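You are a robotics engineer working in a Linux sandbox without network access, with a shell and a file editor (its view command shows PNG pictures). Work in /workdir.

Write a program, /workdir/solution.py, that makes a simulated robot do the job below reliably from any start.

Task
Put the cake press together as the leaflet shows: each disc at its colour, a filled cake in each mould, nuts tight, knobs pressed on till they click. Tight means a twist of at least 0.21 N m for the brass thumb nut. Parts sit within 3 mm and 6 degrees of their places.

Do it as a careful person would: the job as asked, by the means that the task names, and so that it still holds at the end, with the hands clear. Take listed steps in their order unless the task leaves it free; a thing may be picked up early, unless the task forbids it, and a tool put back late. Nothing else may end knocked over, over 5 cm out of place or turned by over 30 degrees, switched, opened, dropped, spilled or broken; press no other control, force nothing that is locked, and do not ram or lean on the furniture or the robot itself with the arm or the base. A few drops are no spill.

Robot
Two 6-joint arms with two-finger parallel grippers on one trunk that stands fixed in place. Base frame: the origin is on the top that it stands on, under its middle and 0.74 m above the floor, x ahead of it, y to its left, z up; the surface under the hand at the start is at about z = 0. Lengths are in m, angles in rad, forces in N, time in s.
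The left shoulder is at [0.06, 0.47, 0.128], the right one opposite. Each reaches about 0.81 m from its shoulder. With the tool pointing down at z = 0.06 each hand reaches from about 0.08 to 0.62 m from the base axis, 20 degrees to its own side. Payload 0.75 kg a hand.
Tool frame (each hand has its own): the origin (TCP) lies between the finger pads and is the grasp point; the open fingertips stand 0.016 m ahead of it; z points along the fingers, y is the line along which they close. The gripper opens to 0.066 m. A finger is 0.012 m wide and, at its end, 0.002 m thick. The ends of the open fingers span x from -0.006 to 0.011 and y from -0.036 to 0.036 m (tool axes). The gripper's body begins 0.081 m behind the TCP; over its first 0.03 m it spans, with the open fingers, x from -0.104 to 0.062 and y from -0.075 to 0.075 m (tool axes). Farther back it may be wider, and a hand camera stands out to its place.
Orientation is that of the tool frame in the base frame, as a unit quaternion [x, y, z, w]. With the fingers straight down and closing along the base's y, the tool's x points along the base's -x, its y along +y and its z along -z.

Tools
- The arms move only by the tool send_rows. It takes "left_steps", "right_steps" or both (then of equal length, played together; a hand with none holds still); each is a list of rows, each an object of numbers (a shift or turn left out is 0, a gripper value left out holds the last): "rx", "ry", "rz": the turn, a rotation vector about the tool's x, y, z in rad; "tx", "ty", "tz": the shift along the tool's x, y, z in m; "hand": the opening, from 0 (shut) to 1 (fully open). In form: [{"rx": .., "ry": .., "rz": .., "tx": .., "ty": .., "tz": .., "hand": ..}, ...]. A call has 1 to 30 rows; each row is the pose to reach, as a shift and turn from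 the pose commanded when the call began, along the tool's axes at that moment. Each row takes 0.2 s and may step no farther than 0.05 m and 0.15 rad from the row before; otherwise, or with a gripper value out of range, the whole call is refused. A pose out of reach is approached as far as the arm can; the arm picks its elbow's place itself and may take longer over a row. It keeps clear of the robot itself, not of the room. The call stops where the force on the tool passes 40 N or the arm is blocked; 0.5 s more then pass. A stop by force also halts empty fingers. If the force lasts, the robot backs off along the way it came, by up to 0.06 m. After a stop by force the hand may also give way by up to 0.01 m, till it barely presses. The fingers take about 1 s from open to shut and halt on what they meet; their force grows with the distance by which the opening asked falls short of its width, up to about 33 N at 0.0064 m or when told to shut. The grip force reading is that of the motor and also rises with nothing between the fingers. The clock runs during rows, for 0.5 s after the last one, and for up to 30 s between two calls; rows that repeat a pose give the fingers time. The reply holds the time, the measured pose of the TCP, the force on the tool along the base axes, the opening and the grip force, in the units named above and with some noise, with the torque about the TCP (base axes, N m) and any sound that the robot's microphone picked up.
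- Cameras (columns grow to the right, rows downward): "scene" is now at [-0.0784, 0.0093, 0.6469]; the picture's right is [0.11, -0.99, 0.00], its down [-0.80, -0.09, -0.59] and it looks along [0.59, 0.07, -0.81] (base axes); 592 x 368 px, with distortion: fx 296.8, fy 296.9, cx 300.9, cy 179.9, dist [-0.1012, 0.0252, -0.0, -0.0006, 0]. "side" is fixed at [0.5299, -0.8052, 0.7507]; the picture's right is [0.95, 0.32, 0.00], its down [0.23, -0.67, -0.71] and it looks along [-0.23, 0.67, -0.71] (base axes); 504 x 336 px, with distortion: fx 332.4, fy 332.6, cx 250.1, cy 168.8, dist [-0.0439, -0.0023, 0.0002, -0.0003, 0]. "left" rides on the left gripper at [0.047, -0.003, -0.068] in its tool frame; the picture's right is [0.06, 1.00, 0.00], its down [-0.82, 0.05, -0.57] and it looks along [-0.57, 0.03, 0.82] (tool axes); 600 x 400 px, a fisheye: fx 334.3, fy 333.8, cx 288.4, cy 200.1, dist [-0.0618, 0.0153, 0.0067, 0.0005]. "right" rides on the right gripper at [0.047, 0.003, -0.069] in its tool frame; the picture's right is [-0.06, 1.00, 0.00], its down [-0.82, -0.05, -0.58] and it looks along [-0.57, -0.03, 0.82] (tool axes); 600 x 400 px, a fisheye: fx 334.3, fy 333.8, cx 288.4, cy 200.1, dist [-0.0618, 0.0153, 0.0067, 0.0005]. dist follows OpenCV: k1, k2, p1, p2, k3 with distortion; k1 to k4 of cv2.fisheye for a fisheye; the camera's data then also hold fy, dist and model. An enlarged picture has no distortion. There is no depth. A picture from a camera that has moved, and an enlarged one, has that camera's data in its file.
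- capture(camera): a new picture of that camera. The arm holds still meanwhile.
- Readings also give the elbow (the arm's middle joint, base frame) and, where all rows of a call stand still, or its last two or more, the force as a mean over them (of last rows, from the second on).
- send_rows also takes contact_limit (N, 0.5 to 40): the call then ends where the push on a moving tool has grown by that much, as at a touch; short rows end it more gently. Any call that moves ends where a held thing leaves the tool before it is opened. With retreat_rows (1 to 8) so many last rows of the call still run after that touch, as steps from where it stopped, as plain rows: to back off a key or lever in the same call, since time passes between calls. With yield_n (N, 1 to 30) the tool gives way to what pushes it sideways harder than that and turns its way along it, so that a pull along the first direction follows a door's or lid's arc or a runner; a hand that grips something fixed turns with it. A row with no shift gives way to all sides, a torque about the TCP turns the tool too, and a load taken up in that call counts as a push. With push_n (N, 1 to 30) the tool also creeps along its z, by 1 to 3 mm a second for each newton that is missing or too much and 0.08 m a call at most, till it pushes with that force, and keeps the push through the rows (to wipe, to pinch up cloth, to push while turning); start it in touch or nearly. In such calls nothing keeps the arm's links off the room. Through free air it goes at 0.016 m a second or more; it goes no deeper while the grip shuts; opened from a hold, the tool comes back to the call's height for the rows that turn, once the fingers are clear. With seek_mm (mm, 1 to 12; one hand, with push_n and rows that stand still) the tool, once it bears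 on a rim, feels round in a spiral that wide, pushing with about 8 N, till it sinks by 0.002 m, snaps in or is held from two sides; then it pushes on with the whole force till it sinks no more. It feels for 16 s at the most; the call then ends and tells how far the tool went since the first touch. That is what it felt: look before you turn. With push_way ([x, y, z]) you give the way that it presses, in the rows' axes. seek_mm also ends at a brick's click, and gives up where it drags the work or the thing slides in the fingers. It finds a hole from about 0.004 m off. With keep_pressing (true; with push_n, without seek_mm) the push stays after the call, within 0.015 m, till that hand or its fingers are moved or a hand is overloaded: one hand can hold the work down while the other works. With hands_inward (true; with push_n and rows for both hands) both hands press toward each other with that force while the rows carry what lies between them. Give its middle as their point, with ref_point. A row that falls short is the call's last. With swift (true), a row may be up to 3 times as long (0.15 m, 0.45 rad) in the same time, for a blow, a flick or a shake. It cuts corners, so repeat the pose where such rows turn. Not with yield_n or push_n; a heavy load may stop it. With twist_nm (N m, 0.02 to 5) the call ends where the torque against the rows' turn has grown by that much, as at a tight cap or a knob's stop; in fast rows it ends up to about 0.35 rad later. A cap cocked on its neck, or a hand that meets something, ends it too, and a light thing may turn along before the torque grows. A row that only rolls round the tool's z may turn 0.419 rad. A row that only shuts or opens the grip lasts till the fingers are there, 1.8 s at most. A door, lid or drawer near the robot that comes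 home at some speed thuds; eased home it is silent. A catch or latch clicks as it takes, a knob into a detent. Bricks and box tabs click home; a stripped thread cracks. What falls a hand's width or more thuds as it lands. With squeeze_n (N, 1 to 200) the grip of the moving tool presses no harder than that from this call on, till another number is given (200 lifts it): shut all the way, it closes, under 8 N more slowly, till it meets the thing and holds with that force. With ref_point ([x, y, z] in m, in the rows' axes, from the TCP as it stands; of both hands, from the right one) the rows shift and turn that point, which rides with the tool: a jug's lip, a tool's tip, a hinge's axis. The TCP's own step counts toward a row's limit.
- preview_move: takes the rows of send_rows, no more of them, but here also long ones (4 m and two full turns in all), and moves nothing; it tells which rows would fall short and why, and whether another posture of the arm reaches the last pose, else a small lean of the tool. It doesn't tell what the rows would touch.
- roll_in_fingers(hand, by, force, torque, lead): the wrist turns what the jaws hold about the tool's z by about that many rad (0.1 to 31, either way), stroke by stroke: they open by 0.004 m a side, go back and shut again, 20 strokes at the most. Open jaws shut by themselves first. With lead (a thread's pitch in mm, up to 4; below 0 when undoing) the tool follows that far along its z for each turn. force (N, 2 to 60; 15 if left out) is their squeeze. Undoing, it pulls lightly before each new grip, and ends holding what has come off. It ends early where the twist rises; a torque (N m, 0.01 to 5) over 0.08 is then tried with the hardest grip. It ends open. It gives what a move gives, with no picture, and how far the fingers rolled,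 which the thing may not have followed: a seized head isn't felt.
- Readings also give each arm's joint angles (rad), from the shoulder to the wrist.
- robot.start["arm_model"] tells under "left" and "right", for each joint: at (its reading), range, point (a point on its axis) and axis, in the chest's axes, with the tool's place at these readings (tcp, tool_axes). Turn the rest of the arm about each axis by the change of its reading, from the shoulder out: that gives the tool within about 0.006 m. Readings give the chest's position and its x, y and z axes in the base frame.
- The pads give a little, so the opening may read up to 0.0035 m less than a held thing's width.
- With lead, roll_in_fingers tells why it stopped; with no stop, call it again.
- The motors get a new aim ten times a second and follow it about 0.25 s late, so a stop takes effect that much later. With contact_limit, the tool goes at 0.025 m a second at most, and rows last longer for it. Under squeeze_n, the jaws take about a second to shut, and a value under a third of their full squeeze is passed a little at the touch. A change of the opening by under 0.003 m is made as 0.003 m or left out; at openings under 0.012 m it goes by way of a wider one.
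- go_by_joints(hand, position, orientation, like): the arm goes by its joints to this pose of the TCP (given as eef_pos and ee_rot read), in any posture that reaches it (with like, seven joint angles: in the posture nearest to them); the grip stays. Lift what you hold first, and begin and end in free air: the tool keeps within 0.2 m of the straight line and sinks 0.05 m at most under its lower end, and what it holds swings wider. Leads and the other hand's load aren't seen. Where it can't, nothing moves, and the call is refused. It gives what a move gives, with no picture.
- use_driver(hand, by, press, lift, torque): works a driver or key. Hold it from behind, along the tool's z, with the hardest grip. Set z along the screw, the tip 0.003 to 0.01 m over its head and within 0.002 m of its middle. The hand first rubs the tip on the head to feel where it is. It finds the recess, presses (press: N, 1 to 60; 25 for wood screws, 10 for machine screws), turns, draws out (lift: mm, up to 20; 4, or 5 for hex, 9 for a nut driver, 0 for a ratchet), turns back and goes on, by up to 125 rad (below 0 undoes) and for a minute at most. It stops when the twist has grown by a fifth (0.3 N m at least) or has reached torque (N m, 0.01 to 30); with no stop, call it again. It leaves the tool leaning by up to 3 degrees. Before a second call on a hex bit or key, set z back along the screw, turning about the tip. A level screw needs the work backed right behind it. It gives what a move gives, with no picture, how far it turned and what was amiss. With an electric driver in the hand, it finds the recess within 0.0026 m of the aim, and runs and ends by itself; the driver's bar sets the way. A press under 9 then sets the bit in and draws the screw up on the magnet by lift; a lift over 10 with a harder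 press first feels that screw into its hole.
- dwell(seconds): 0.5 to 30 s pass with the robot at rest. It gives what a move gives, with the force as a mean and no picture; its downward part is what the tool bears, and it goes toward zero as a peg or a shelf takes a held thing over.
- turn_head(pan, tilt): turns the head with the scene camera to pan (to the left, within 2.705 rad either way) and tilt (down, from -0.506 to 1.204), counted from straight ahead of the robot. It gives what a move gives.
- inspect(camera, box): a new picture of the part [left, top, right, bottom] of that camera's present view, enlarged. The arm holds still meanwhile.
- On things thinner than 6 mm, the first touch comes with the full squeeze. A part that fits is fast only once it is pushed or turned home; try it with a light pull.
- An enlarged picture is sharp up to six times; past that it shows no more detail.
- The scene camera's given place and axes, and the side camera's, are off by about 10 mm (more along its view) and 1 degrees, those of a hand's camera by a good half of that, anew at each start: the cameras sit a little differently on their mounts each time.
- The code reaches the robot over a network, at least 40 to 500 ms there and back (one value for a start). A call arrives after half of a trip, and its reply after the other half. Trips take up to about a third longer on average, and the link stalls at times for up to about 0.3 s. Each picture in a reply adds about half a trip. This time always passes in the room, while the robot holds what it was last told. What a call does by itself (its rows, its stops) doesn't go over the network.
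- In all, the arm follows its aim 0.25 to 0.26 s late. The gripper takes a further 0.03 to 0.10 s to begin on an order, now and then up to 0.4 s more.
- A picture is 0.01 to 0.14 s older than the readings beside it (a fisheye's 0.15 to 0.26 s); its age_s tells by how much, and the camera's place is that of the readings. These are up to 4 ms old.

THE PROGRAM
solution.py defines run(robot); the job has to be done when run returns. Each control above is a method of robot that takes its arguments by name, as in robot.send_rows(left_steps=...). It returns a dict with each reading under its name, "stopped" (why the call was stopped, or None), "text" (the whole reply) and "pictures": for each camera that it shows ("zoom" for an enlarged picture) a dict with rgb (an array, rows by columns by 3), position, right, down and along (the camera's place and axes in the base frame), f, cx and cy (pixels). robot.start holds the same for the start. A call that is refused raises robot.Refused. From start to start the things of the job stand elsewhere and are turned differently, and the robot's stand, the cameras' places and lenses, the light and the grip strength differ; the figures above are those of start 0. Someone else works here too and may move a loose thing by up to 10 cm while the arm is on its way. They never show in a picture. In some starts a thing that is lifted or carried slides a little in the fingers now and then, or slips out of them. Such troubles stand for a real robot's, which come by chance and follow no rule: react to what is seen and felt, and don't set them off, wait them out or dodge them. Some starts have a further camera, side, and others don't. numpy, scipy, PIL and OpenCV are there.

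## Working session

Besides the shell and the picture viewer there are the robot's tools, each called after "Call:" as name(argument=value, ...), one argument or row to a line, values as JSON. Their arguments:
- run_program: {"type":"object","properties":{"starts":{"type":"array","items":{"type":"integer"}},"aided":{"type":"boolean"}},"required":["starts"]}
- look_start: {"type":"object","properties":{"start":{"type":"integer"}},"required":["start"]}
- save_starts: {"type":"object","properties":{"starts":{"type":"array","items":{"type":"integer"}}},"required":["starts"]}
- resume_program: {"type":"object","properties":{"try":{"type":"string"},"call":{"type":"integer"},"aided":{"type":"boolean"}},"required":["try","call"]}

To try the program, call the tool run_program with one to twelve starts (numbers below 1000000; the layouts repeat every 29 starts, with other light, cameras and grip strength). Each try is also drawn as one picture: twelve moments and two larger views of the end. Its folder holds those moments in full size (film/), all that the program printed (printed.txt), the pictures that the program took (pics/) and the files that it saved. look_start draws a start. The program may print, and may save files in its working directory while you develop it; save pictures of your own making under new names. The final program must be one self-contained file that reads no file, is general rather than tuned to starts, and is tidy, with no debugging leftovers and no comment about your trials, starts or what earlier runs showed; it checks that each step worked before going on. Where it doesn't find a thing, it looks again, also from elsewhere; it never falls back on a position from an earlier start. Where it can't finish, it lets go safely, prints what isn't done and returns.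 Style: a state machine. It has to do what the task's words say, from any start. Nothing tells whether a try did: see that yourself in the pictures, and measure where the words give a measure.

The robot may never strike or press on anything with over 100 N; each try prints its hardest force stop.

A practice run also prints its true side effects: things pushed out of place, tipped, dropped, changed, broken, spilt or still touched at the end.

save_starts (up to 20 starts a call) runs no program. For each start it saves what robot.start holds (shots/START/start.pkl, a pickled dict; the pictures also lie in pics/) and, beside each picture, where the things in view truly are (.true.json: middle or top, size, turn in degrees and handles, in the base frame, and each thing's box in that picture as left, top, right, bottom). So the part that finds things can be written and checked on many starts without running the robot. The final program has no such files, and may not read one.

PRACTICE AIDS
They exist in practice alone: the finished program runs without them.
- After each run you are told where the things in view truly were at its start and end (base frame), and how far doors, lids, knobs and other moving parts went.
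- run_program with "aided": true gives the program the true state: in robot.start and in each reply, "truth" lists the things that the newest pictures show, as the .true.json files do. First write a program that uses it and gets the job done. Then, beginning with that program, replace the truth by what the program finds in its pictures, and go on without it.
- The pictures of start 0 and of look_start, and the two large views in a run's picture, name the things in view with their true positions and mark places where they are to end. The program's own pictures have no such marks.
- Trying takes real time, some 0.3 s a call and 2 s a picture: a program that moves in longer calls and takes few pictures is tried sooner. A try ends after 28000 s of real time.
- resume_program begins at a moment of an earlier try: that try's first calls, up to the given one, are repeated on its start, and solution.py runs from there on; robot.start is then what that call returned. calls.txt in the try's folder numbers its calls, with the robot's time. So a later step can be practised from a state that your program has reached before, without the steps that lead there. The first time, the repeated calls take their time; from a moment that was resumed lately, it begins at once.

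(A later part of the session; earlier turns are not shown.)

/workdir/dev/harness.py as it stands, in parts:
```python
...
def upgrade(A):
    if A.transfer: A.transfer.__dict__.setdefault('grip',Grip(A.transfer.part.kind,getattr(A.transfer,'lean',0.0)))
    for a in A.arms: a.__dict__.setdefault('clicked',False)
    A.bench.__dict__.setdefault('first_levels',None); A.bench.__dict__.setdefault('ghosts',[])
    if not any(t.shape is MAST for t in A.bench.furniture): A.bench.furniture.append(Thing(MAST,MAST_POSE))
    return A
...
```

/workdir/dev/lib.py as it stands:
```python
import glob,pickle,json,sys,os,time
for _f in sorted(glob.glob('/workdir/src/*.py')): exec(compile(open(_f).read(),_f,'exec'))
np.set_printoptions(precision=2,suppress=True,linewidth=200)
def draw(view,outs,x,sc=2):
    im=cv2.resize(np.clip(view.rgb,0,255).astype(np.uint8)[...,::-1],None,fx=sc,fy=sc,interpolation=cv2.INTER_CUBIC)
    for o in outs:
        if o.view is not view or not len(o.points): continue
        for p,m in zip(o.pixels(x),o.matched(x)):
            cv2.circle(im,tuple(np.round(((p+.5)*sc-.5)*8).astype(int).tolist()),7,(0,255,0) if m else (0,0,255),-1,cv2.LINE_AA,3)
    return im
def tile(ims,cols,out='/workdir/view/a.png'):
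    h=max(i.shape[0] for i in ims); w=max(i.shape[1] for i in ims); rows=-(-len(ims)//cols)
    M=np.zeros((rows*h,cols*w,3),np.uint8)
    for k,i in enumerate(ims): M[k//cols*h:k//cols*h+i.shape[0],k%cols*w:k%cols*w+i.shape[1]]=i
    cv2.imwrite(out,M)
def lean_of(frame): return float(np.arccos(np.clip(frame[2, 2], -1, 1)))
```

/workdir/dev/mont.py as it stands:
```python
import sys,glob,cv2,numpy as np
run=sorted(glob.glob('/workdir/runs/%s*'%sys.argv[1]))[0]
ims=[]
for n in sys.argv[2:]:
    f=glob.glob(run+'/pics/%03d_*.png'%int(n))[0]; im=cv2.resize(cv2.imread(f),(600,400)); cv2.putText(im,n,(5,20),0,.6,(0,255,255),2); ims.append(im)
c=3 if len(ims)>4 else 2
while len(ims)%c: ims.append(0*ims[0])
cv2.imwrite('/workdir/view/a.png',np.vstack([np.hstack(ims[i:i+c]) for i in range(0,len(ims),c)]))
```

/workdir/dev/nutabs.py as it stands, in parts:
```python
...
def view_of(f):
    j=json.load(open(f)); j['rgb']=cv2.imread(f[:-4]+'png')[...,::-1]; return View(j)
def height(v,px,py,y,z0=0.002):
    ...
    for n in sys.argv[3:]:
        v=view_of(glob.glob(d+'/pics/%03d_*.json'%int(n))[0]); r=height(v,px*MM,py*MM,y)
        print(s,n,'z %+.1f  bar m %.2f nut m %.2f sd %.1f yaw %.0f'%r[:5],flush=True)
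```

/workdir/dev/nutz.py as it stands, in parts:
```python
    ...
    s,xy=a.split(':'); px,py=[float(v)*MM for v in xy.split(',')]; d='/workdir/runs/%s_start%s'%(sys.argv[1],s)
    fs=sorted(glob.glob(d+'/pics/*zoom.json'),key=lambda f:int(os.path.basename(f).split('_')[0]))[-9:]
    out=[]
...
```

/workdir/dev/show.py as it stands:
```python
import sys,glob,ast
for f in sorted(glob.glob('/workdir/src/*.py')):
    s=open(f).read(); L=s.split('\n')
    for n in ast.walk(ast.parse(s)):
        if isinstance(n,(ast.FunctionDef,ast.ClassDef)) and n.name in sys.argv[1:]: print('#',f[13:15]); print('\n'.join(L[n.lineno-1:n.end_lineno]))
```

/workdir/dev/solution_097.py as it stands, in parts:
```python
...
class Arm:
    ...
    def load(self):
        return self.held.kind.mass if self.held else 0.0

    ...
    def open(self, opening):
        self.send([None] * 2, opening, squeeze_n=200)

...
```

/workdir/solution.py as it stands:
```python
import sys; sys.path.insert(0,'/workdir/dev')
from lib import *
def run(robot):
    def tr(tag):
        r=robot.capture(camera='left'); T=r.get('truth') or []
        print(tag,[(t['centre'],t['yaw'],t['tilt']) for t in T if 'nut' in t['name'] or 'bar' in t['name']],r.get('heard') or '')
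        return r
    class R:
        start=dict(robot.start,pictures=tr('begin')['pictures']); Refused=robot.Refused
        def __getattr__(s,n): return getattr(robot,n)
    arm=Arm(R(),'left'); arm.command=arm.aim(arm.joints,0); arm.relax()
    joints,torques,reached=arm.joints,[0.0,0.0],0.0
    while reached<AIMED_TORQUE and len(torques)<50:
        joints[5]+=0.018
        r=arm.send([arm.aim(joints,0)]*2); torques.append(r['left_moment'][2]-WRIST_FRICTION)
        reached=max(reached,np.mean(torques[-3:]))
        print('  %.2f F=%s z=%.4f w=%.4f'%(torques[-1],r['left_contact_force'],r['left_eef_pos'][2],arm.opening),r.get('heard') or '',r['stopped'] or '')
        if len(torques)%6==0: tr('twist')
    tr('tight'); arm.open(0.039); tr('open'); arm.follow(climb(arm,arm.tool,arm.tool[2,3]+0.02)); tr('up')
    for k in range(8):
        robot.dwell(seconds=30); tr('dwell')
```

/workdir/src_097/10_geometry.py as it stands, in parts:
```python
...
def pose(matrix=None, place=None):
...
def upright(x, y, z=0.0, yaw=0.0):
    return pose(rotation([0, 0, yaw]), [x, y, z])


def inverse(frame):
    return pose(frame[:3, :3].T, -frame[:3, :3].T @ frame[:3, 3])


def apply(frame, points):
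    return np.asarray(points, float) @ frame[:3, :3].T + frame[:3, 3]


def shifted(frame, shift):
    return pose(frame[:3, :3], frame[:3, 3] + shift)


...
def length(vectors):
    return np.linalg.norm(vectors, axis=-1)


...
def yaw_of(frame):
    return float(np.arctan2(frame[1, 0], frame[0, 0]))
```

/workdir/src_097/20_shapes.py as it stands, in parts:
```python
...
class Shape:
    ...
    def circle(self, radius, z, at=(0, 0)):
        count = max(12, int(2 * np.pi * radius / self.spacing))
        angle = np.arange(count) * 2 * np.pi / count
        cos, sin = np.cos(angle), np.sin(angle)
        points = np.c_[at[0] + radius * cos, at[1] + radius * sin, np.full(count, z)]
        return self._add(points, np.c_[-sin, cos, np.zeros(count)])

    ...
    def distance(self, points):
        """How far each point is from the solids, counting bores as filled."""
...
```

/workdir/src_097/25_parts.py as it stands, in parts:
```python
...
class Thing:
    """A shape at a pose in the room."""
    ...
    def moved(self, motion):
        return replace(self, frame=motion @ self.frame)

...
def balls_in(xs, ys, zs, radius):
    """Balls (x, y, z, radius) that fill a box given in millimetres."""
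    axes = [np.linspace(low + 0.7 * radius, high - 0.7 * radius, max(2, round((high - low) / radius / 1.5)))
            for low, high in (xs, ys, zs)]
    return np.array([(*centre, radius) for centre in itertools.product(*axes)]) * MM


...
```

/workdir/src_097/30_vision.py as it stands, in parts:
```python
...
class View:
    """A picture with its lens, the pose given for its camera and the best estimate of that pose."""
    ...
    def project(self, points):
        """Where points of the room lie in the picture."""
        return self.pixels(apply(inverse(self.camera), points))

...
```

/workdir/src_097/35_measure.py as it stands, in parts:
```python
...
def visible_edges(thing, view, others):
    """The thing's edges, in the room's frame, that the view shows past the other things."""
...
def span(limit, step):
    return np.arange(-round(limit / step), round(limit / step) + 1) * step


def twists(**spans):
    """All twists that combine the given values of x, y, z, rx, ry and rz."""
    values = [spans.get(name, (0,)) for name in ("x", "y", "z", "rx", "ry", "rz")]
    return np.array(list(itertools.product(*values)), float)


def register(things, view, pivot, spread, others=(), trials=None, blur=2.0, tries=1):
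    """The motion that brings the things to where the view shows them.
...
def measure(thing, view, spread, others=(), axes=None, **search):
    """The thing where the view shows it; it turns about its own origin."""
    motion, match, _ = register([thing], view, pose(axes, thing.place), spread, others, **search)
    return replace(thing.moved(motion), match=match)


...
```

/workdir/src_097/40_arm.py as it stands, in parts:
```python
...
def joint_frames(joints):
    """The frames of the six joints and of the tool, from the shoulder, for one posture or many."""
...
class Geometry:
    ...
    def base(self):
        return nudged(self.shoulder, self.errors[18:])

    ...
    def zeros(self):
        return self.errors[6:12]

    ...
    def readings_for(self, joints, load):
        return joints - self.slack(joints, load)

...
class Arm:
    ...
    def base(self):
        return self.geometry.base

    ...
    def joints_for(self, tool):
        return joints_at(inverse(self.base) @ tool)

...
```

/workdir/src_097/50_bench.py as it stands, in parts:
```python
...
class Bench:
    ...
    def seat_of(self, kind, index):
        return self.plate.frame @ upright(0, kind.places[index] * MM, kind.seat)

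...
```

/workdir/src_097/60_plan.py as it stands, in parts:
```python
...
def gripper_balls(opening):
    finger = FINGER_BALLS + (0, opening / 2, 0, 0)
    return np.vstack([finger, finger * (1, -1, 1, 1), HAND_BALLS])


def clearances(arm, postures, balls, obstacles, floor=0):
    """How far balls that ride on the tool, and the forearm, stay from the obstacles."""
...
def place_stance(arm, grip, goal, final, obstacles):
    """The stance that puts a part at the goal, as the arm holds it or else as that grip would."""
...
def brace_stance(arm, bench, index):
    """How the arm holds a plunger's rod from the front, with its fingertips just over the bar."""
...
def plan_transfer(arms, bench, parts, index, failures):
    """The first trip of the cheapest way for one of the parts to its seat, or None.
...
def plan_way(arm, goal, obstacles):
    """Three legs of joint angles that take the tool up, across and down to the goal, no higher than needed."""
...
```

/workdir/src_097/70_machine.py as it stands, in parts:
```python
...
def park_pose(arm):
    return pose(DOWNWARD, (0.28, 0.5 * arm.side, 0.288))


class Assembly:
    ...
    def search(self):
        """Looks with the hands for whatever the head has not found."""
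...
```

```bash
cd /workdir && cp dev/solution_097.py solution.py && python - <<'E'
import glob,json,os,numpy as np
np.set_printoptions(precision=3,suppress=True)
d='/workdir/runs/098_start238'
for f in sorted(glob.glob(d+'/pics/*.json'),key=lambda f:int(os.path.basename(f).split('_')[0])):
    n=int(os.path.basename(f).split('_')[0])
    if n>=940 and 'zoom' not in f:
        j=json.load(open(f)); print(os.path.basename(f)[:-5],np.array(j['position']),np.array(j['along']),end=' | ' if n%2 else '\n')
E
echo; awk '{print $1,$2,$4}' runs/098_start238/calls.txt | sed -n 1000,1160p | awk '{printf "%s:%s:%s ", $1,$2,substr($3,1,2)} END{print ""}'; cd dev; python show.py brace_stance plan_way climb with_brace Stance clearance 2>&1 | head -170
```

```text
940_right [ 0.342 -0.156  0.233] [-0.507 -0.218 -0.834]
948_left [0.126 0.288 0.137] [ 0.237 -0.509 -0.828]
950_left [0.126 0.288 0.117] [ 0.237 -0.508 -0.828]
969_left [0.235 0.498 0.359] [ 0.557  0.068 -0.828] | 972_left [0.235 0.498 0.359] [ 0.557  0.068 -0.828]
975_left [0.255 0.078 0.357] [ 0.528 -0.214 -0.822] | 978_left [0.261 0.067 0.276] [ 0.528 -0.222 -0.82 ]
980_left [0.262 0.065 0.267] [ 0.527 -0.222 -0.821]
984_left [0.261 0.067 0.285] [ 0.527 -0.221 -0.821]
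997_left [0.263 0.064 0.286] [ 0.526 -0.215 -0.823] | 1012_left [0.06  0.198 0.137] [ 0.051 -0.562 -0.826]
1014_left [0.06  0.199 0.117] [ 0.05  -0.56  -0.827]
1018_left [0.061 0.2   0.112] [ 0.044 -0.561 -0.827]
1021_left [0.062 0.2   0.152] [ 0.046 -0.563 -0.825] | 1024_left [0.123 0.034 0.153] [ 0.152 -0.54  -0.828]
1027_left [0.122 0.034 0.121] [ 0.147 -0.538 -0.83 ] | 1032_left [0.122 0.034 0.127] [ 0.145 -0.539 -0.83 ]
1040_right [ 0.117 -0.052  0.134] [ 0.168  0.555 -0.815]
1042_right [ 0.117 -0.05   0.114] [ 0.173  0.552 -0.815]
1062_right [ 0.234 -0.498  0.358] [ 0.574 -0.087 -0.814]
1065_right [ 0.234 -0.498  0.358] [ 0.574 -0.087 -0.814] | 1068_right [ 0.246 -0.07   0.359] [ 0.551  0.214 -0.806]
1071_right [ 0.256 -0.051  0.275] [ 0.555  0.218 -0.803] | 1074_right [ 0.256 -0.05   0.266] [ 0.552  0.221 -0.804]
1079_right [ 0.256 -0.05   0.283] [ 0.553  0.218 -0.804] | 1093_right [ 0.257 -0.048  0.285] [ 0.554  0.218 -0.803] | 1102_right [ 0.256 -0.052  0.284] [ 0.55   0.223 -0.805]
1119_left [0.232 0.242 0.136] [ 0.036 -0.552 -0.833] | 1121_left [0.233 0.243 0.117] [ 0.038 -0.55  -0.834] | 1125_left [0.232 0.243 0.112] [ 0.035 -0.552 -0.833] | 1128_left [0.233 0.244 0.198] [ 0.042 -0.551 -0.834]
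1131_left [0.123 0.036 0.198] [ 0.151 -0.541 -0.827] | 1134_left [0.123 0.035 0.122] [ 0.147 -0.546 -0.825]
1139_left [0.124 0.035 0.127] [ 0.146 -0.542 -0.828] | 1147_right [ 0.118 -0.051  0.135] [ 0.168  0.554 -0.815] | 1149_right [ 0.118 -0.048  0.114] [ 0.172  0.552 -0.816] | 1171_right [ 0.234 -0.497  0.358] [ 0.571 -0.088 -0.816] | 1174_right [ 0.234 -0.497  0.358] [ 0.572 -0.088 -0.816]
1177_right [ 0.256 -0.125  0.355] [ 0.593  0.117 -0.797] | 1180_right [ 0.256 -0.126  0.276] [ 0.586  0.127 -0.8  ]
1183_right [ 0.257 -0.125  0.267] [ 0.582  0.13  -0.803] | 1192_right [ 0.257 -0.125  0.281] [ 0.589  0.123 -0.799]
1206_right [ 0.257 -0.124  0.283] [ 0.588  0.129 -0.799]

1000:1900.8:se 1001:1900.9:ca 1002:1901.9:go 1003:1907.9:se 1004:1908.0:ca 1005:1909.0:go 1006:1912.6:se 1007:1912.7:ca 1008:1914.8:se 1009:1916.2:se 1010:1916.3:ca 1011:1918.7:se 1012:1920.3:se 1013:1921.5:se 1014:1924.1:se 1015:1924.2:ca 1016:1925.7:se 1017:1927.4:se 1018:1929.2:se 1019:1930.4:se 1020:1931.6:se 1021:1932.8:se 1022:1934.0:se 1023:1935.2:se 1024:1936.4:se 1025:1938.6:se 1026:1940.0:se 1027:1941.2:se 1028:1942.3:se 1029:1942.4:ca 1030:1945.3:se 1031:1946.9:se 1032:1948.2:se 1033:1949.8:se 1034:1951.2:se 1035:1952.8:se 1036:1955.4:se 1037:1956.4:se 1038:1956.5:ca 1039:1957.7:se 1040:1958.5:go 1041:1963.1:se 1042:1967.9:se 1043:1968.7:go 1044:1970.7:se 1045:1971.5:go 1046:1976.6:se 1047:1981.9:se 1048:1989.4:go 1049:1990.8:se 1050:1992.0:se 1051:1992.8:go 1052:1997.6:se 1053:2002.2:se 1054:2002.3:ca 1055:2004.7:se 1056:2004.7:ca 1057:2007.1:se 1058:2008.7:se 1059:2010.8:se 1060:2010.8:ca 1061:2011.8:go 1062:2015.3:se 1063:2015.4:ca 1064:2016.3:go 1065:2021.0:se 1066:2021.1:ca 1067:2022.0:go 1068:2025.1:se 1069:2025.2:ca 1070:2027.3:se 1071:2028.9:se 1072:2030.1:se 1073:2032.3:se 1074:2032.4:ca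 1075:2034.8:go 1076:2040.1:se 1077:2045.3:se 1078:2046.3:se 1079:2047.1:go 1080:2052.4:se 1081:2057.6:se 1082:2057.7:ca 1083:2059.9:se 1084:2059.9:ca 1085:2062.1:se 1086:2063.5:se 1087:2065.3:se 1088:2067.1:se 1089:2067.9:go 1090:2073.4:se 1091:2078.6:se 1092:2079.8:se 1093:2080.6:go 1094:2085.9:se 1095:2091.2:se 1096:2093.0:se 1097:2094.8:se 1098:2096.2:se 1099:2097.6:se 1100:2099.0:se 1101:2100.2:se 1102:2101.4:se 1103:2102.2:se 1104:2104.0:se 1105:2104.1:ca 1106:2105.1:go 1107:2106.3:se 1108:2106.4:ca 1109:2107.4:go 1110:2112.6:se 1111:2112.7:ca 1112:2113.7:go 1113:2117.1:se 1114:2117.2:ca 1115:2119.2:se 1116:2120.6:se 1117:2120.7:ca 1118:2122.2:se 1119:2123.6:se 1120:2124.8:se 1121:2126.2:se 1122:2127.6:se 1123:2129.6:se 1124:2130.8:se 1125:2133.2:se 1126:2133.2:ca 1127:2134.8:se 1128:2136.3:se 1129:2138.2:se 1130:2139.3:se 1131:2140.5:se 1132:2141.7:se 1133:2142.9:se 1134:2144.1:se 1135:2145.3:se 1136:2147.3:se 1137:2148.7:se 1138:2150.1:se 1139:2151.5:se 1140:2151.6:ca 1141:2152.7:se 1142:2153.5:go 1143:2159.3:se 1144:2160.1:go 1145:2162.1:se 1146:2162.9:go 1147:2168.5:se 1148:2173.7:se 1149:2174.5:go 1150:2175.9:se 1151:2176.0:in 1152:2176.1:in 1153:2176.2:in 1154:2176.3:in 1155:2176.5:in 1156:2176.6:in 1157:2176.7:in 1158:2176.9:in 1159:2177.0:in 
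# 60
class Stance:
    """A pose of the tool at a part, and the poses that lead away from it into free air."""

    arm: Arm
    way: np.ndarray
    opening: float
    cost: float

    @property
    def tool(self):
        return self.way[0]

    @property
    def gate(self):
        return self.way[-1]
# 60
def brace_stance(arm, bench, index):
    """How the arm holds a plunger's rod from the front, with its fingertips just over the bar."""
    turn = rotation([0, -BRACE_LEAN, 0]) @ DOWNWARD
    way = [pose(turn, shift - turn @ BRACE_PAD) for shift in ((0, 0, 0), (-0.012, 0, 0.012), (-0.03, 0, 0.02))]
    obstacles = bench.all_but(bench.seated[PLUNGER, index], bench.seated[BAR, 0])
    rods = [bench.plate.frame @ upright(0, STATIONS[index] * MM, BRACE_HEIGHT, heading)
            for heading in span(25 * DEG, 5 * DEG)]
    stances = filter(None, (best_stance(arm, [rod @ way], [0.03], obstacles) for rod in rods))
    return min(stances, key=lambda stance: stance.cost + abs(stance.tool[1, 2]), default=None)
# 60
def with_brace(things, brace):
    return things + [Thing(GRIPPER, brace.tool)] if brace else things
# 60
def climb(arm, tool, height):
    """Joint angles that raise the tool to a height, drawing it in where the reach runs out."""
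    postures = []
    for z in np.linspace(0, max(height - tool[2, 3], 0), 12):
        local = inverse(arm.base) @ shifted(tool, z * UP)
        wrist = apply(local, -HAND * UP)
        excess = length(wrist[:2]) - np.sqrt(max(REACH ** 2 - wrist[2] ** 2, 0.01))
        postures.append(joints_at(shifted(local, -max(excess, 0) * unit(wrist * (1, 1, 0)))))
    return np.array(postures)
# 60
def plan_way(arm, goal, obstacles):
    """Three legs of joint angles that take the tool up, across and down to the goal, no higher than needed."""
    start = arm.tool
    balls = hand = gripper_balls(arm.opening)
    if arm.held:
        balls = np.vstack([hand, part_balls(arm.held)])
    ways, lowest = [], max(start[2, 3], goal[2, 3])
    for height in np.arange(lowest, max(lowest + MM, CEILING), 0.015):
        up, down = climb(arm, start, height), climb(arm, goal, height)[::-1]
        across = np.linspace(up[-1], down[0], int(np.abs(down[0] - up[-1]).max() / 0.02) + 2)
        room = clearances(arm, across, balls, obstacles)
        ends = np.r_[clearances(arm, up, hand, obstacles), clearances(arm, down, balls, obstacles)]
        ways.append((min(room.min(), ends.min() + AMPLE), (up, across, down)))
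        if room.min() > 1.2 * AMPLE:
            break
    room, way = max(ways, key=lambda way: way[0])
    if room < 0.006:
        raise Setback(f"no clear way for the {arm.hand} arm")
    return way
```

```bash
cd /workdir/dev && python mont.py 098_start238 997 1068 1071 1102 1177 1206; python show.py best_stance clearances gripper_balls; grep -n "^AMPLE\|^BRACE\|^GRIPPER\|^FINGER_BALLS\|^CEILING" -A1 ../src/*.py | cut -c1-200
```

```text
# 60
def gripper_balls(opening):
    finger = FINGER_BALLS + (0, opening / 2, 0, 0)
    return np.vstack([finger, finger * (1, -1, 1, 1), HAND_BALLS])
# 60
def clearances(arm, postures, balls, obstacles, floor=0):
    """How far balls that ride on the tool, and the forearm, stay from the obstacles."""
    frames = arm.base @ joint_frames(postures)
    tools, elbows, wrists = frames[:, 6], frames[:, None, 2, :3, 3], frames[:, None, 4, :3, 3]
    forearms = wrists + np.linspace(0.1, 1, 8)[:, None] * (elbows - wrists)
    centres = np.hstack([balls[:, :3] @ tools[:, :3, :3].transpose(0, 2, 1) + tools[:, None, :3, 3], forearms])
    radii = np.r_[balls[:, 3], np.full(8, 0.042)]
    heights = centres[..., 2] - radii - floor
    gaps = np.where((radii > 0.005) | (heights < MM), heights, 2 * AMPLE)
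    middles = centres.mean(0)
    sweeps = length(centres - middles).max(0) + radii
    for thing in obstacles:
        near = thing.distance(middles) < sweeps + 2 * AMPLE
        if near.any():
            gaps[:, near] = np.minimum(gaps[:, near], thing.distance(centres[:, near]) - radii[near])
    return np.minimum(gaps.min(1), 2 * AMPLE)
# 60
def best_stance(arm, ways, openings, obstacles):
    """Of the ways to a part, the one with the most room and the least strain on the arm, or None."""
    ways = np.array(ways)
    ways = ways[within_reach(arm, ways).all(1) & (ways[:, 0, 2, 2] < 0)]
    if not len(ways):
        return None
    postures = arm.joints_for(ways)
    stretch = np.maximum(length(wrists_at(arm, ways)).mean(1) - EASY_REACH, 0) / 0.015
    slant = np.arccos(np.minimum(-ways[:, 0, 2, 2], 1))
    strain = 0.25 * np.abs(postures[:, 0, 5]) + 0.5 * np.abs(postures[:, 0, 3]) + stretch ** 2 + 2.5 * lean_cost(slant)
    body = [Thing(ARM_FOOT, arm.base), Thing(MAST_FOOT, arm.base @ inverse(arm.shoulder))]
    best = None
    for narrowing, opening in enumerate(np.minimum(openings, FULL_OPENING)):
        if best is None or best.cost > 2 * narrowing:
            joints, balls = postures.reshape(-1, 6), gripper_balls(opening)
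            room = np.minimum(clearances(arm, joints - arm.geometry.zeros, balls, body, -1),
                              clearances(arm, joints, balls, obstacles)).reshape(len(ways), -1)
            costs = strain + 2 * narrowing + 12 * np.maximum(1 - room[:, 1:].min(1) / AMPLE, 0) ** 2
            costs[room.min(1) < 0.001] = np.inf
            if costs.min() < (best.cost if best else np.inf):
                best = Stance(arm, ways[costs.argmin()], opening, costs.min())
    return best
../src/60_plan.py:11:AMPLE = 0.016                         # more clearance than this is no better
../src/60_plan.py-12-HOVER = 0.025
../src/60_plan.py:13:CEILING = 0.4                         # the tool climbs no higher on its ways
../src/60_plan.py-14-EASY_REACH = 0.56                     # farther out the arm no longer keeps its height well
--
../src/60_plan.py:18:BRACE_PAD = np.array([0.002, 0.0, 0.005])
../src/60_plan.py:19:BRACE_LEAN = 78.5 * DEG               # the lower edges of the fingers lie flat on the bar
../src/60_plan.py:20:BRACE_HEIGHT = 0.1255                 # of the pads, with the fingers just over the bar
../src/60_plan.py-21-
--
../src/60_plan.py:35:FINGER_BALLS = finger_balls()
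../src/60_plan.py-36-RAIL = ((-32, 31), (-75, 75), (-102, -70))
--
../src/60_plan.py:44:GRIPPER = (Shape().box(*RAIL).box(*BRACKET).box(*BRACKET_END).box(*LENS).cylinder(42, -240, -100)
../src/60_plan.py-45-           .box((-29, 27), (-45, 45), (-70, -37)).box((-21, 19), (-43, 43), (-37, -15))
```

View /workdir/view/a.png

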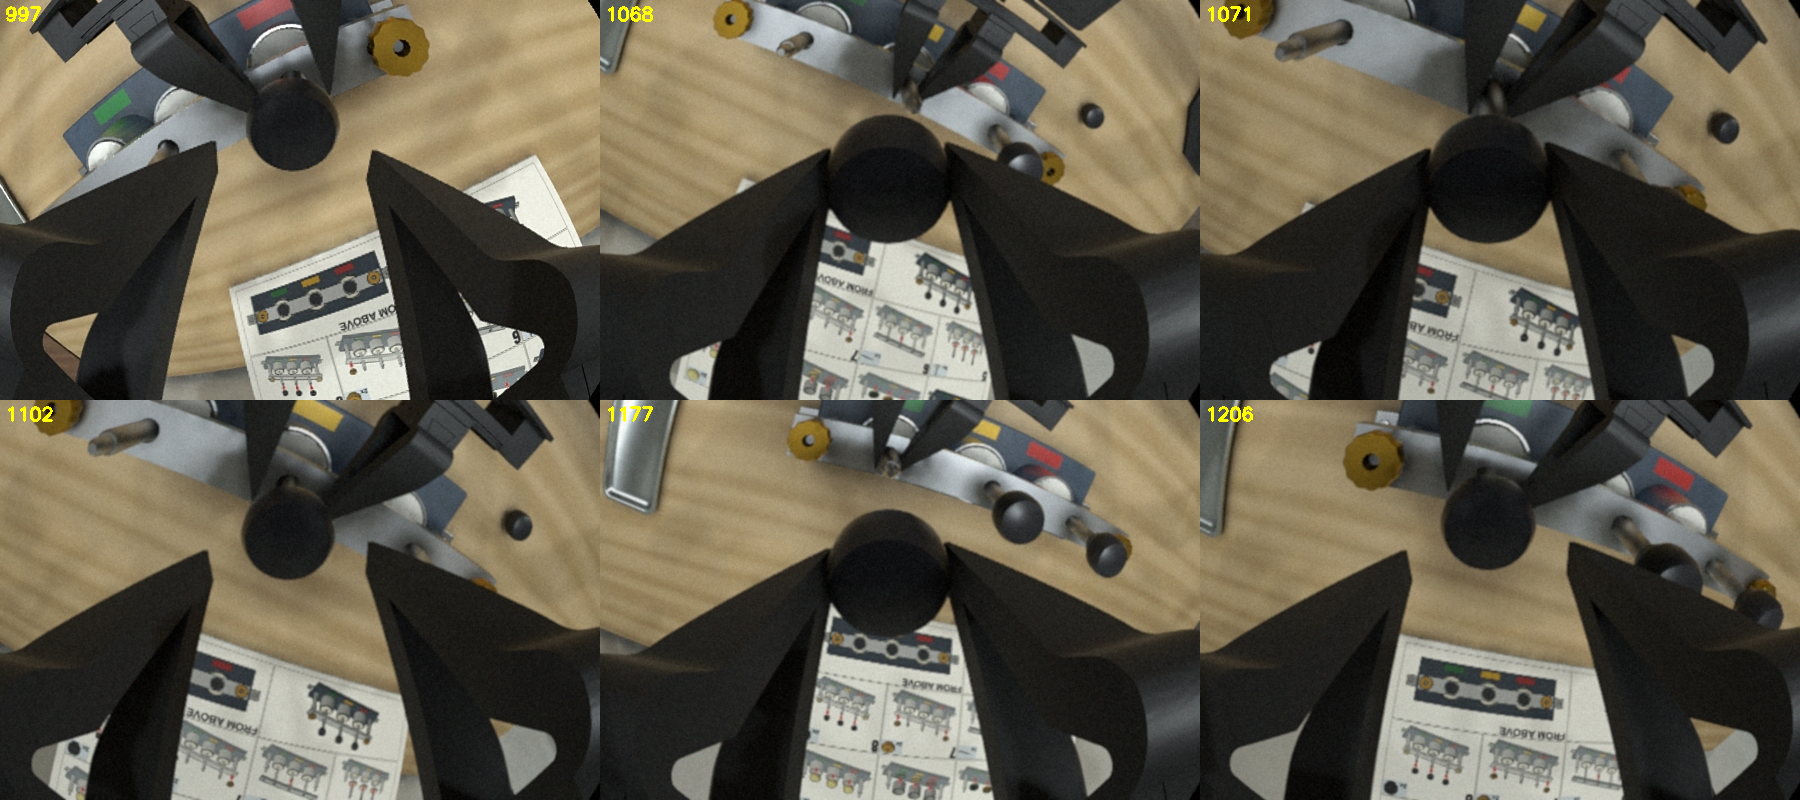

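```bash
cd /workdir/dev && sed -n 19,48p ../src/60_plan.py | cut -c1-150; cat > /tmp/near.py <<'E'
import sys; sys.path.insert(0,'/workdir/dev')
from lib import *
import re
def mount(hand):
    j=json.load(open('/workdir/start0/pics/000_%s.json'%hand)); j['rgb']=np.zeros((400,600,3)); 
    s=1 if hand=='left' else -1
    ax=np.array([[0.06*s,1,0],[-0.82,0.05*s,-0.57],[-0.57,0.03*s,0.82]]).T
    return pose(Rotation.from_matrix(ax).as_matrix(),(0.047,-0.003*s,-0.068))
P={217:(300,65),218:(300,-35),219:(250,-85),220:(300,-35),221:(250,-35),222:(300,-35),223:(300,65),224:(300,-85),225:(300,-35),226:(250,15),227:(300,65),228:(300,65),229:(250,-35),230:(300,-35),231:(300,-35),232:(300,-35),233:(300,15),234:(300,65),235:(300,-35),236:(300,-35),237:(300,-35),238:(300,-35),239:(250,15),240:(250,-85)}
if __name__=='__main__':
  for s,(px,py) in P.items():
    d=glob.glob('/workdir/runs/09[78]_start%d'%s)[0]
    fs=sorted([f for f in glob.glob(d+'/pics/*.json') if re.search(r'\d+_(left|right).json',f)],key=lambda f:int(os.path.basename(f).split('_')[0]))
    nuts=[Thing(NUT.shape,upright(px*MM,(py+y)*MM,NUT.seat),NUT) for y in POSTS]; out=[]
    for f in fs[-45:]:
        j=json.load(open(f)); j['rgb']=np.zeros((4,4,3)); hand=re.search('left|right',os.path.basename(f))[0]
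        tool=View(j).given@inverse(mount(hand))
        if tool[2,3]>0.1: continue
        b=gripper_balls(0.045); c=apply(tool,b[:,:3])
        for k,n in enumerate(nuts):
            g=min((n.distance(c+dz*UP)-b[:,3]).min() for dz in np.arange(-0.02,0.05,0.005))
            if g<0.03: out.append('%s nut%d %.0fmm'%(os.path.basename(f)[:-5],k+1,g*1000))
    print(s,out)
E
python /tmp/near.py
```

```text
BRACE_LEAN = 78.5 * DEG               # the lower edges of the fingers lie flat on the bar
BRACE_HEIGHT = 0.1255                 # of the pads, with the fingers just over the bar


def finger_balls():
    """Balls on the skin of one finger, with y counted from the inner face of its tip."""
    heights = (-60, -48, -37, -15, 15)
    sides = ((-29, -27, -20.6, -12.8, -1.7), (27, 27, 18.7, 14.4, 8.3), (6, 6, 6, 4, 1), (28, 28, 26, 16, 1.5))
    balls = []
    for z in (15, 10, 4, -3, -10, -18, -27, -37, -48, -60):
        back, front, inner, outer = (np.interp(z, heights, side) for side in sides)
        for x in np.linspace(back, front, int((front - back) / 9) + 2):
            balls += [(x, y, z, 0.8) for y in np.linspace(inner, outer, int((outer - inner) / 12) + 2)]
    return np.array(balls) * MM


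FINGER_BALLS = finger_balls()
RAIL = ((-32, 31), (-75, 75), (-102, -70))
BRACKET = ((-102, -30), (-24, 24), (-140, -84))
BRACKET_END = ((-120, -90), (-24, 24), (-140, -98))
LENS = ((28, 62), (-15, 15), (-100, -65))
HAND_BALLS = np.vstack([balls_in(*RAIL, 12), balls_in(*BRACKET, 14), balls_in(*BRACKET_END, 14), balls_in(*LENS, 9),
                        np.array([(0, 0, z, 42) for z in (-130, -165, -200)]) * MM])
ARM_FOOT = Shape().cylinder(115, -128, -42)   # what the robot keeps its hand out of, from the shoulder
MAST_FOOT = Shape().cylinder(56, 0, 52)       # and from the middle of its base
GRIPPER = (Shape().box(*RAIL).box(*BRACKET).box(*BRACKET_END).box(*LENS).cylinder(42, -240, -100)
           .box((-29, 27), (-45, 45), (-70, -37)).box((-21, 19), (-43, 43), (-37, -15))
           .box((-13, 15), (-33, 33), (-15, 0)).box((-7, 12), (-25, 25), (0, 16)))


217 []
218 []
219 []
220 []
221 []
222 ['1062_left nut1 28mm', '1064_left nut1 23mm', '1068_left nut1 23mm']
223 ['1082_left nut1 25mm', '1084_left nut1 19mm', '1088_left nut1 21mm']
224 ['1078_left nut1 28mm', '1082_left nut1 27mm']
225 ['1058_left nut1 28mm', '1060_left nut1 22mm', '1064_left nut1 22mm']
226 []
227 ['1065_left nut1 23mm', '1067_left nut1 20mm', '1071_left nut1 21mm']
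228 []
229 []
230 ['1169_left nut1 26mm', '1171_left nut1 22mm', '1176_left nut1 22mm']
231 ['1019_left nut1 24mm', '1022_left nut1 25mm', '1030_left nut1 26mm']
232 ['1172_left nut1 24mm', '1174_left nut1 18mm', '1178_left nut1 19mm', '1181_left nut1 23mm']
233 []
234 []
235 []
236 ['1211_left nut1 27mm', '1215_left nut1 28mm']
237 []
238 ['1119_left nut1 25mm', '1121_left nut1 22mm', '1125_left nut1 24mm']
239 ['1048_left nut1 28mm', '1050_left nut1 28mm', '1055_left nut1 27mm']
240 []
```

```bash
cd /workdir/dev && cat > nutend.py <<'E'
"""Each nut's yaw (mod 30) just after tightening and at the end, and its end height."""
import sys; sys.path.insert(0,'/tmp')
from nutabs import *
from near import P
import re
def end(v,px,py,y):
    bar=Thing(BAR.shape,upright(px,py,BAR.seat),BAR); nut=Thing(LOBED_NUT,upright(px,py+y*MM,NUT.seat),NUT)
    rods=[Thing(k.shape,upright(px,py+s*MM,k.seat),k) for s in STATIONS for k in (MOULD,PLUNGER,KNOB)]
    m,mb,_=register([bar],v,pose(None,nut.place),(0.02,0.02,0.001,0.02,0.02,0.03),rods+[nut],twists(x=span(0.024,0.001),y=span(0.024,0.001)),2,3)
    v.camera=inverse(m)@v.camera
    seen=measure(nut,v,(0.002,0.002,0.0001,0,0,0.5),trials=twists(x=span(0.003,0.0005),y=span(0.003,0.0005),rz=span(15*DEG,3*DEG)),blur=1.2,tries=4)
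    return yaw_of(seen.frame)/DEG%30,seen.match,(seen.place-nut.place)[:2]*1000
for s in map(int,sys.argv[1:]):
    px,py=np.array(P[s])*MM; d=glob.glob('/workdir/runs/09[78]_start%d'%s)[0]; num=lambda f:int(os.path.basename(f).split('_')[0])
    hs=sorted([f for f in glob.glob(d+'/pics/*.json') if re.search(r'\d+_(left|right).json',f)],key=num)
    zs=sorted(glob.glob(d+'/pics/*zoom.json'),key=num)[-9:]; out=[]
    for y in POSTS:
        seat=np.array([px,py+y*MM,NUT.seat]); idx=[i for i,f in enumerate(hs) if (lambda w:0.08<w[2]<0.108 and length(w[:2])<0.065)(np.array(json.load(open(f))['position'])-seat)]
        f=hs[idx[-1]+1]; r=height(view_of(f),px,py,y,0)
        vs=[view_of(f) for f in zs]; v=max(vs,key=lambda v:min(v.project(seat).min(),(v.size-v.project(seat)).min()))
        e=end(v,px,py,y); out.append('z%+.1f yaw %2.0f (%.2f) -> %2.0f (%.2f) d=%+3.0f shift %s'%(r[0],r[4],r[2],e[0],e[1],(e[0]-r[4]+15)%30-15,e[2].round(1)))
    print(s,' | '.join(out),flush=True)
E
(timeout 500 python nutend.py $(seq 217 228) > /tmp/e1 2>&1 & timeout 500 python nutend.py $(seq 229 240) > /tmp/e2 2>&1; wait); cat /tmp/e1 /tmp/e2
```

```text
217 z-1.0 yaw  9 (0.84) -> 10 (0.70) d= +2 shift [-1. -5.] | z+0.1 yaw 28 (0.79) -> 28 (0.77) d= +0 shift [-2.  -0.8]
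218 z-0.9 yaw 16 (0.81) -> 16 (0.83) d= +0 shift [0.9 4.5] | z+3.7 yaw  7 (0.62) -> 10 (0.82) d= +3 shift [1.  1.2]
219 z-1.6 yaw 10 (0.84) ->  9 (0.88) d= -0 shift [-0.5  0.1] | z-0.9 yaw 13 (0.72) -> 12 (0.81) d= -1 shift [-0.9  0.5]
220 z-1.4 yaw 11 (0.80) -> 10 (0.79) d= -1 shift [-1.6 -3. ] | z-0.3 yaw  2 (0.82) ->  2 (0.72) d= +0 shift [-0.7  4.9]
221 z-1.4 yaw 30 (0.75) ->  0 (0.81) d= +1 shift [-1.1 -4.5] | z-0.9 yaw 17 (0.68) -> 16 (0.75) d= -2 shift [-1.   5.7]
222 z-1.4 yaw 14 (0.84) -> 16 (0.73) d= +2 shift [0.5 5.4] | z-0.1 yaw 12 (0.78) -> 12 (0.80) d= +0 shift [ 1.  -2.8]
223 z-1.3 yaw  9 (0.83) ->  9 (0.85) d= +0 shift [ 0.3 -2.4] | z-0.8 yaw 25 (0.72) -> 27 (0.82) d= +2 shift [-1.3  1.1]
224 z-0.3 yaw 15 (0.81) -> 15 (0.54) d= -1 shift [-0.8  1.4] | z+5.5 yaw 10 (0.68) -> 18 (0.52) d= +8 shift [-2.7  0.1]
225 z-1.7 yaw 28 (0.81) -> 29 (0.79) d= +1 shift [0.8 3.7] | z+0.3 yaw 11 (0.75) -> 11 (0.76) d= -0 shift [0.9 1.2]
226 z-1.5 yaw  7 (0.75) -> 10 (0.82) d= +3 shift [-0.4 -0.5] | z+0.1 yaw 24 (0.78) -> 21 (0.77) d= -2 shift [-0.4  2.2]
227 z-1.7 yaw  3 (0.81) ->  3 (0.90) d= +0 shift [0.  2.8] | z+0.2 yaw  3 (0.79) ->  1 (0.78) d= -2 shift [-0.8  0.1]
228 z-0.0 yaw 20 (0.86) -> 20 (0.83) d= -0 shift [-0.2 -0.5] | z-2.3 yaw 10 (0.66) -> 11 (0.79) d= +1 shift [-0.3 -0.3]
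229 z-0.6 yaw 17 (0.84) -> 17 (0.84) d= +0 shift [0.2 2.5] | z-0.3 yaw 20 (0.72) -> 20 (0.73) d= +0 shift [ 0.7 -3.9]
230 z-0.4 yaw 18 (0.78) -> 20 (0.84) d= +1 shift [-1.   0.2] | z+0.8 yaw 22 (0.70) -> 22 (0.75) d= +0 shift [-0.6 -0.2]
231 z-1.0 yaw  4 (0.81) ->  2 (0.80) d= -2 shift [-1.   1.1] | z+3.9 yaw 21 (0.69) -> 23 (0.77) d= +1 shift [-0.5  5.5]
232 z-0.8 yaw 15 (0.83) -> 14 (0.85) d= -1 shift [0.5 0.2] | z-0.5 yaw 11 (0.78) -> 10 (0.74) d= -0 shift [0.2 1.6]
233 z-0.9 yaw  8 (0.79) ->  7 (0.89) d= -1 shift [-0.3  0.1] | z-0.2 yaw  5 (0.82) ->  8 (0.78) d= +2 shift [-0.8  1.9]
234 z-0.4 yaw  9 (0.81) ->  8 (0.90) d= -1 shift [ 0.4 -1.8] | z+6.3 yaw 29 (0.60) ->  3 (0.81) d= +3 shift [-0.2  1.9]
235 z-1.4 yaw 18 (0.82) -> 18 (0.78) d= -0 shift [-1.5 -4.1] | z+0.1 yaw 30 (0.75) -> 29 (0.71) d= -0 shift [-1.5  0.4]
236 z-1.1 yaw 10 (0.86) -> 10 (0.23) d= -0 shift [1.6 0.3] | z-0.3 yaw  3 (0.73) ->  1 (0.70) d= -2 shift [-1.7  5. ]
237 z-1.5 yaw 19 (0.81) -> 20 (0.88) d= +0 shift [0.5 1.9] | z-1.7 yaw 15 (0.70) -> 14 (0.81) d= -0 shift [ 1. -1.]
238 z-0.8 yaw 20 (0.81) -> 14 (0.82) d= -5 shift [1.9 0.2] | z+0.5 yaw 11 (0.72) -> 11 (0.79) d= -0 shift [-1.1  1.9]
239 z-1.3 yaw 16 (0.81) -> 16 (0.84) d= +0 shift [-0.5 -2.1] | z+0.0 yaw 12 (0.75) -> 12 (0.82) d= -0 shift [-0.9  0.7]
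240 z-1.3 yaw 11 (0.76) -> 10 (0.84) d= -0 shift [-0.4 -0.3] | z-0.1 yaw  6 (0.78) ->  6 (0.72) d= +0 shift [-0.2  1.5]
```

```bash
cd /workdir/dev && cat > /tmp/path.py <<'E'
import sys; sys.path.insert(0,'/workdir/dev'); sys.path.insert(0,'/tmp')
from harness import *
A=load(sorted(glob.glob('/workdir/runs/092_start209/ck/*CHOOSE*'))[2])[0]; upgrade(A); b=A.bench
px,py=.3,-.035
b.plate.frame=upright(px,py); b.loose=[]; b.seated={}
b.furniture=[t for t in b.furniture if t.shape is not TRAY]
for k in KINDS:
    for i in range(len(k.places)):
        if k is KNOB and i==2: continue
        b.seated[k,i]=Thing(k.shape,b.seat_of(k,i),k,match=1)
knob=Thing(KNOB.shape,upright(.233,.198),KNOB,match=1); b.loose=[knob]
nut=b.seated[NUT,0]
def put(arm,tool): 
    arm.readings=arm.geometry.readings_for(arm.joints_for(tool),arm.load)
names=['finger']*(2*len(FINGER_BALLS))+['rail']*len(balls_in(*RAIL,12))+['bracket']*len(balls_in(*BRACKET,14))+['bracket end']*len(balls_in(*BRACKET_END,14))+['lens']*len(balls_in(*LENS,9))+['wrist']*3
def gap(arm,path,tag):
    fr=arm.base@joint_frames(path); balls=gripper_balls(arm.opening); best=(1,)
    for k,f in enumerate(fr):
        g=nut.distance(apply(f[6],balls[:,:3]))-balls[:,3]
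        if g.min()<best[0]: best=(g.min(),names[g.argmin()],k,len(fr),f[6,:3,3])
    print(tag,'gap %.0f mm'%(best[0]*1000),best[1:],'| all %.0f'%(clearances(arm,path,balls,[nut]).min()*1000))
def trav(arm,goal,tag):
    legs=plan_way(arm,goal,b.things)
    for n,l in zip(('up','across','down'),legs): gap(arm,l,tag+' '+n)
    put(arm,goal)
L,R=A.arms
for a in A.arms: a.held=None; put(a,park_pose(a))
T=plan_transfer(A.arms,b,[knob],2,Counter()); print(T.pick.arm.hand,T.final,T.goal[:3,3],T.pick.tool)
L.opening=T.pick.opening; trav(L,T.pick.gate,'to knob'); gap(L,L.joints_for(T.pick.way),'pick')
put(L,shifted(T.pick.tool,0.015*UP)); b.loose=[]; L.held=knob.moved(inverse(T.pick.tool)); L.opening=0.032
st=place_stance(L,T.grip,T.goal,T.final,b.things); trav(L,st.gate,'carry'); L.held=None; trav(L,park_pose(L),'park')
for arm,i in ((R,0),(L,1),(L,2)):
    s=brace_stance(arm,b,i); arm.opening=s.opening; put(arm,park_pose(arm)); trav(arm,s.gate,'brace%d'%(i+1)); gap(arm,arm.joints_for(s.way),'  at rod'); trav(arm,park_pose(arm),'  back')
E
timeout 300 python /tmp/path.py 2>&1 | cut -c1-170
```

```text
left False [ 0.13 -0.01  0.  ] [[ 0.    1.    0.    0.23]
 [ 1.   -0.    0.    0.2 ]
 [ 0.    0.   -1.    0.03]
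 [ 0.    0.    0.    1.  ]]
to knob up gap 381 mm ('rail', 0, 12, array([0.28, 0.5 , 0.29])) | all 32
to knob across gap 164 mm ('finger', 57, 58, array([0.23, 0.2 , 0.29])) | all 32
to knob down gap 33 mm ('bracket', 11, 12, array([0.23, 0.2 , 0.07])) | all 32
pick gap 25 mm ('bracket', 1, 4, array([0.23, 0.2 , 0.04])) | all 25
carry up gap 25 mm ('bracket', 0, 12, array([0.23, 0.2 , 0.04])) | all 25
carry across gap 38 mm ('finger', 11, 39, array([0.22, 0.13, 0.13])) | all 32
carry down gap 109 mm ('rail', 11, 12, array([ 0.13, -0.01,  0.05])) | all 32
park up gap 109 mm ('rail', 0, 12, array([ 0.13, -0.01,  0.05])) | all 32
park across gap 164 mm ('finger', 16, 79, array([0.25, 0.08, 0.31])) | all 32
park down gap 381 mm ('rail', 0, 12, array([0.28, 0.5 , 0.29])) | all 32
brace1 up gap 560 mm ('rail', 0, 12, array([ 0.28, -0.5 ,  0.29])) | all 32
brace1 across gap 146 mm ('lens', 83, 88, array([0.3 , 0.02, 0.29])) | all 32
brace1 down gap 30 mm ('finger', 11, 12, array([0.27, 0.05, 0.15])) | all 30
  at rod gap 16 mm ('finger', 0, 3, array([0.3 , 0.05, 0.13])) | all 16
  back up gap 30 mm ('finger', 0, 12, array([0.27, 0.05, 0.15])) | all 30
  back across gap 146 mm ('lens', 4, 88, array([0.3 , 0.02, 0.29])) | all 32
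  back down gap 560 mm ('rail', 0, 12, array([ 0.28, -0.5 ,  0.29])) | all 32
brace2 up gap 381 mm ('rail', 0, 12, array([0.28, 0.5 , 0.29])) | all 32
brace2 across gap 131 mm ('lens', 73, 90, array([0.38, 0.09, 0.29])) | all 32
brace2 down gap 104 mm ('finger', 11, 12, array([ 0.27, -0.03,  0.15])) | all 32
  at rod gap 83 mm ('rail', 0, 3, array([ 0.3 , -0.04,  0.13])) | all 32
  back up gap 104 mm ('finger', 0, 12, array([ 0.27, -0.04,  0.15])) | all 32
  back across gap 131 mm ('lens', 16, 90, array([0.38, 0.09, 0.29])) | all 32
  back down gap 381 mm ('rail', 0, 12, array([0.28, 0.5 , 0.29])) | all 32
brace3 up gap 381 mm ('rail', 0, 12, array([0.28, 0.5 , 0.29])) | all 32
brace3 across gap 151 mm ('lens', 67, 85, array([0.41, 0.04, 0.3 ])) | all 32
brace3 down gap 143 mm ('rail', 11, 12, array([ 0.27, -0.11,  0.15])) | all 32
  at rod gap 130 mm ('rail', 0, 3, array([ 0.3 , -0.12,  0.13])) | all 32
  back up gap 143 mm ('rail', 0, 12, array([ 0.27, -0.11,  0.15])) | all 32
  back across gap 151 mm ('lens', 17, 85, array([0.41, 0.04, 0.3 ])) | all 32
  back down gap 381 mm ('rail', 0, 12, array([0.28, 0.5 , 0.29])) | all 32
```

```bash
cd /workdir/dev && cat > /tmp/late2.py <<'E'
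import sys; sys.path.insert(0,'/workdir/dev'); sys.path.insert(0,'/tmp')
from nutabs import *
from harness import overlay
import re
ims=[]
for s,ns in ((238,(997,1068,1071,1102,1180,1206)),):
    d=glob.glob('/workdir/runs/09[78]_start%d'%s)[0]; px,py=.3,-.035
    for n in ns:
        v=view_of(glob.glob(d+'/pics/%03d_*.json'%n)[0])
        plate=Thing(PLATE,upright(px,py)); bar=Thing(BAR.shape,upright(px,py,BAR.seat),BAR)
        nuts=[Thing(LOBED_NUT,upright(px,py+y*MM,NUT.seat),NUT) for y in POSTS]
        rods=[Thing(k.shape,upright(px,py+q*MM,k.seat),k) for q in STATIONS for k in (MOULD,PLUNGER)]+[Thing(KNOB.shape,upright(px,py+.082,KNOB.seat),KNOB)]
        tr=twists(rx=span(5*DEG,.5*DEG),ry=span(5*DEG,.5*DEG),rz=span(3*DEG,1.5*DEG),z=span(0.005,0.005))
        m,mb,cov=register([bar,plate,*rods],v,v.camera,[0.02]*3+[0.1]*3,nuts,tr,2,4)
        v.camera=inverse(m)@v.camera
        p=v.project(nuts[0].place+0.012*UP); x,y=np.int32(p); r=40
        im=np.pad(np.uint8(np.clip(v.rgb*1.5,0,255)),((r,r),(r,r),(0,0)))[y:y+2*r,x:x+2*r][...,::-1]; im=cv2.resize(im,(480,480),interpolation=cv2.INTER_CUBIC)
        for t,c in ((replace(nuts[0],shape=NUT.shape),(0,255,0)),(bar,(0,0,255))):
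            for q in v.project(visible_edges(t,v,rods+nuts[:1]*(t is bar))[:,:3]):
                cv2.circle(im,tuple(np.int32(((q-(x-r,y-r))+.5)*6).tolist()),1,c,-1)
        cv2.putText(im,'%d %d m=%.2f'%(s,n,mb),(3,18),0,.6,(0,255,255),1); ims.append(im)
tile(ims,3)
E
timeout 300 python /tmp/late2.py
```

```text
(no output)
```

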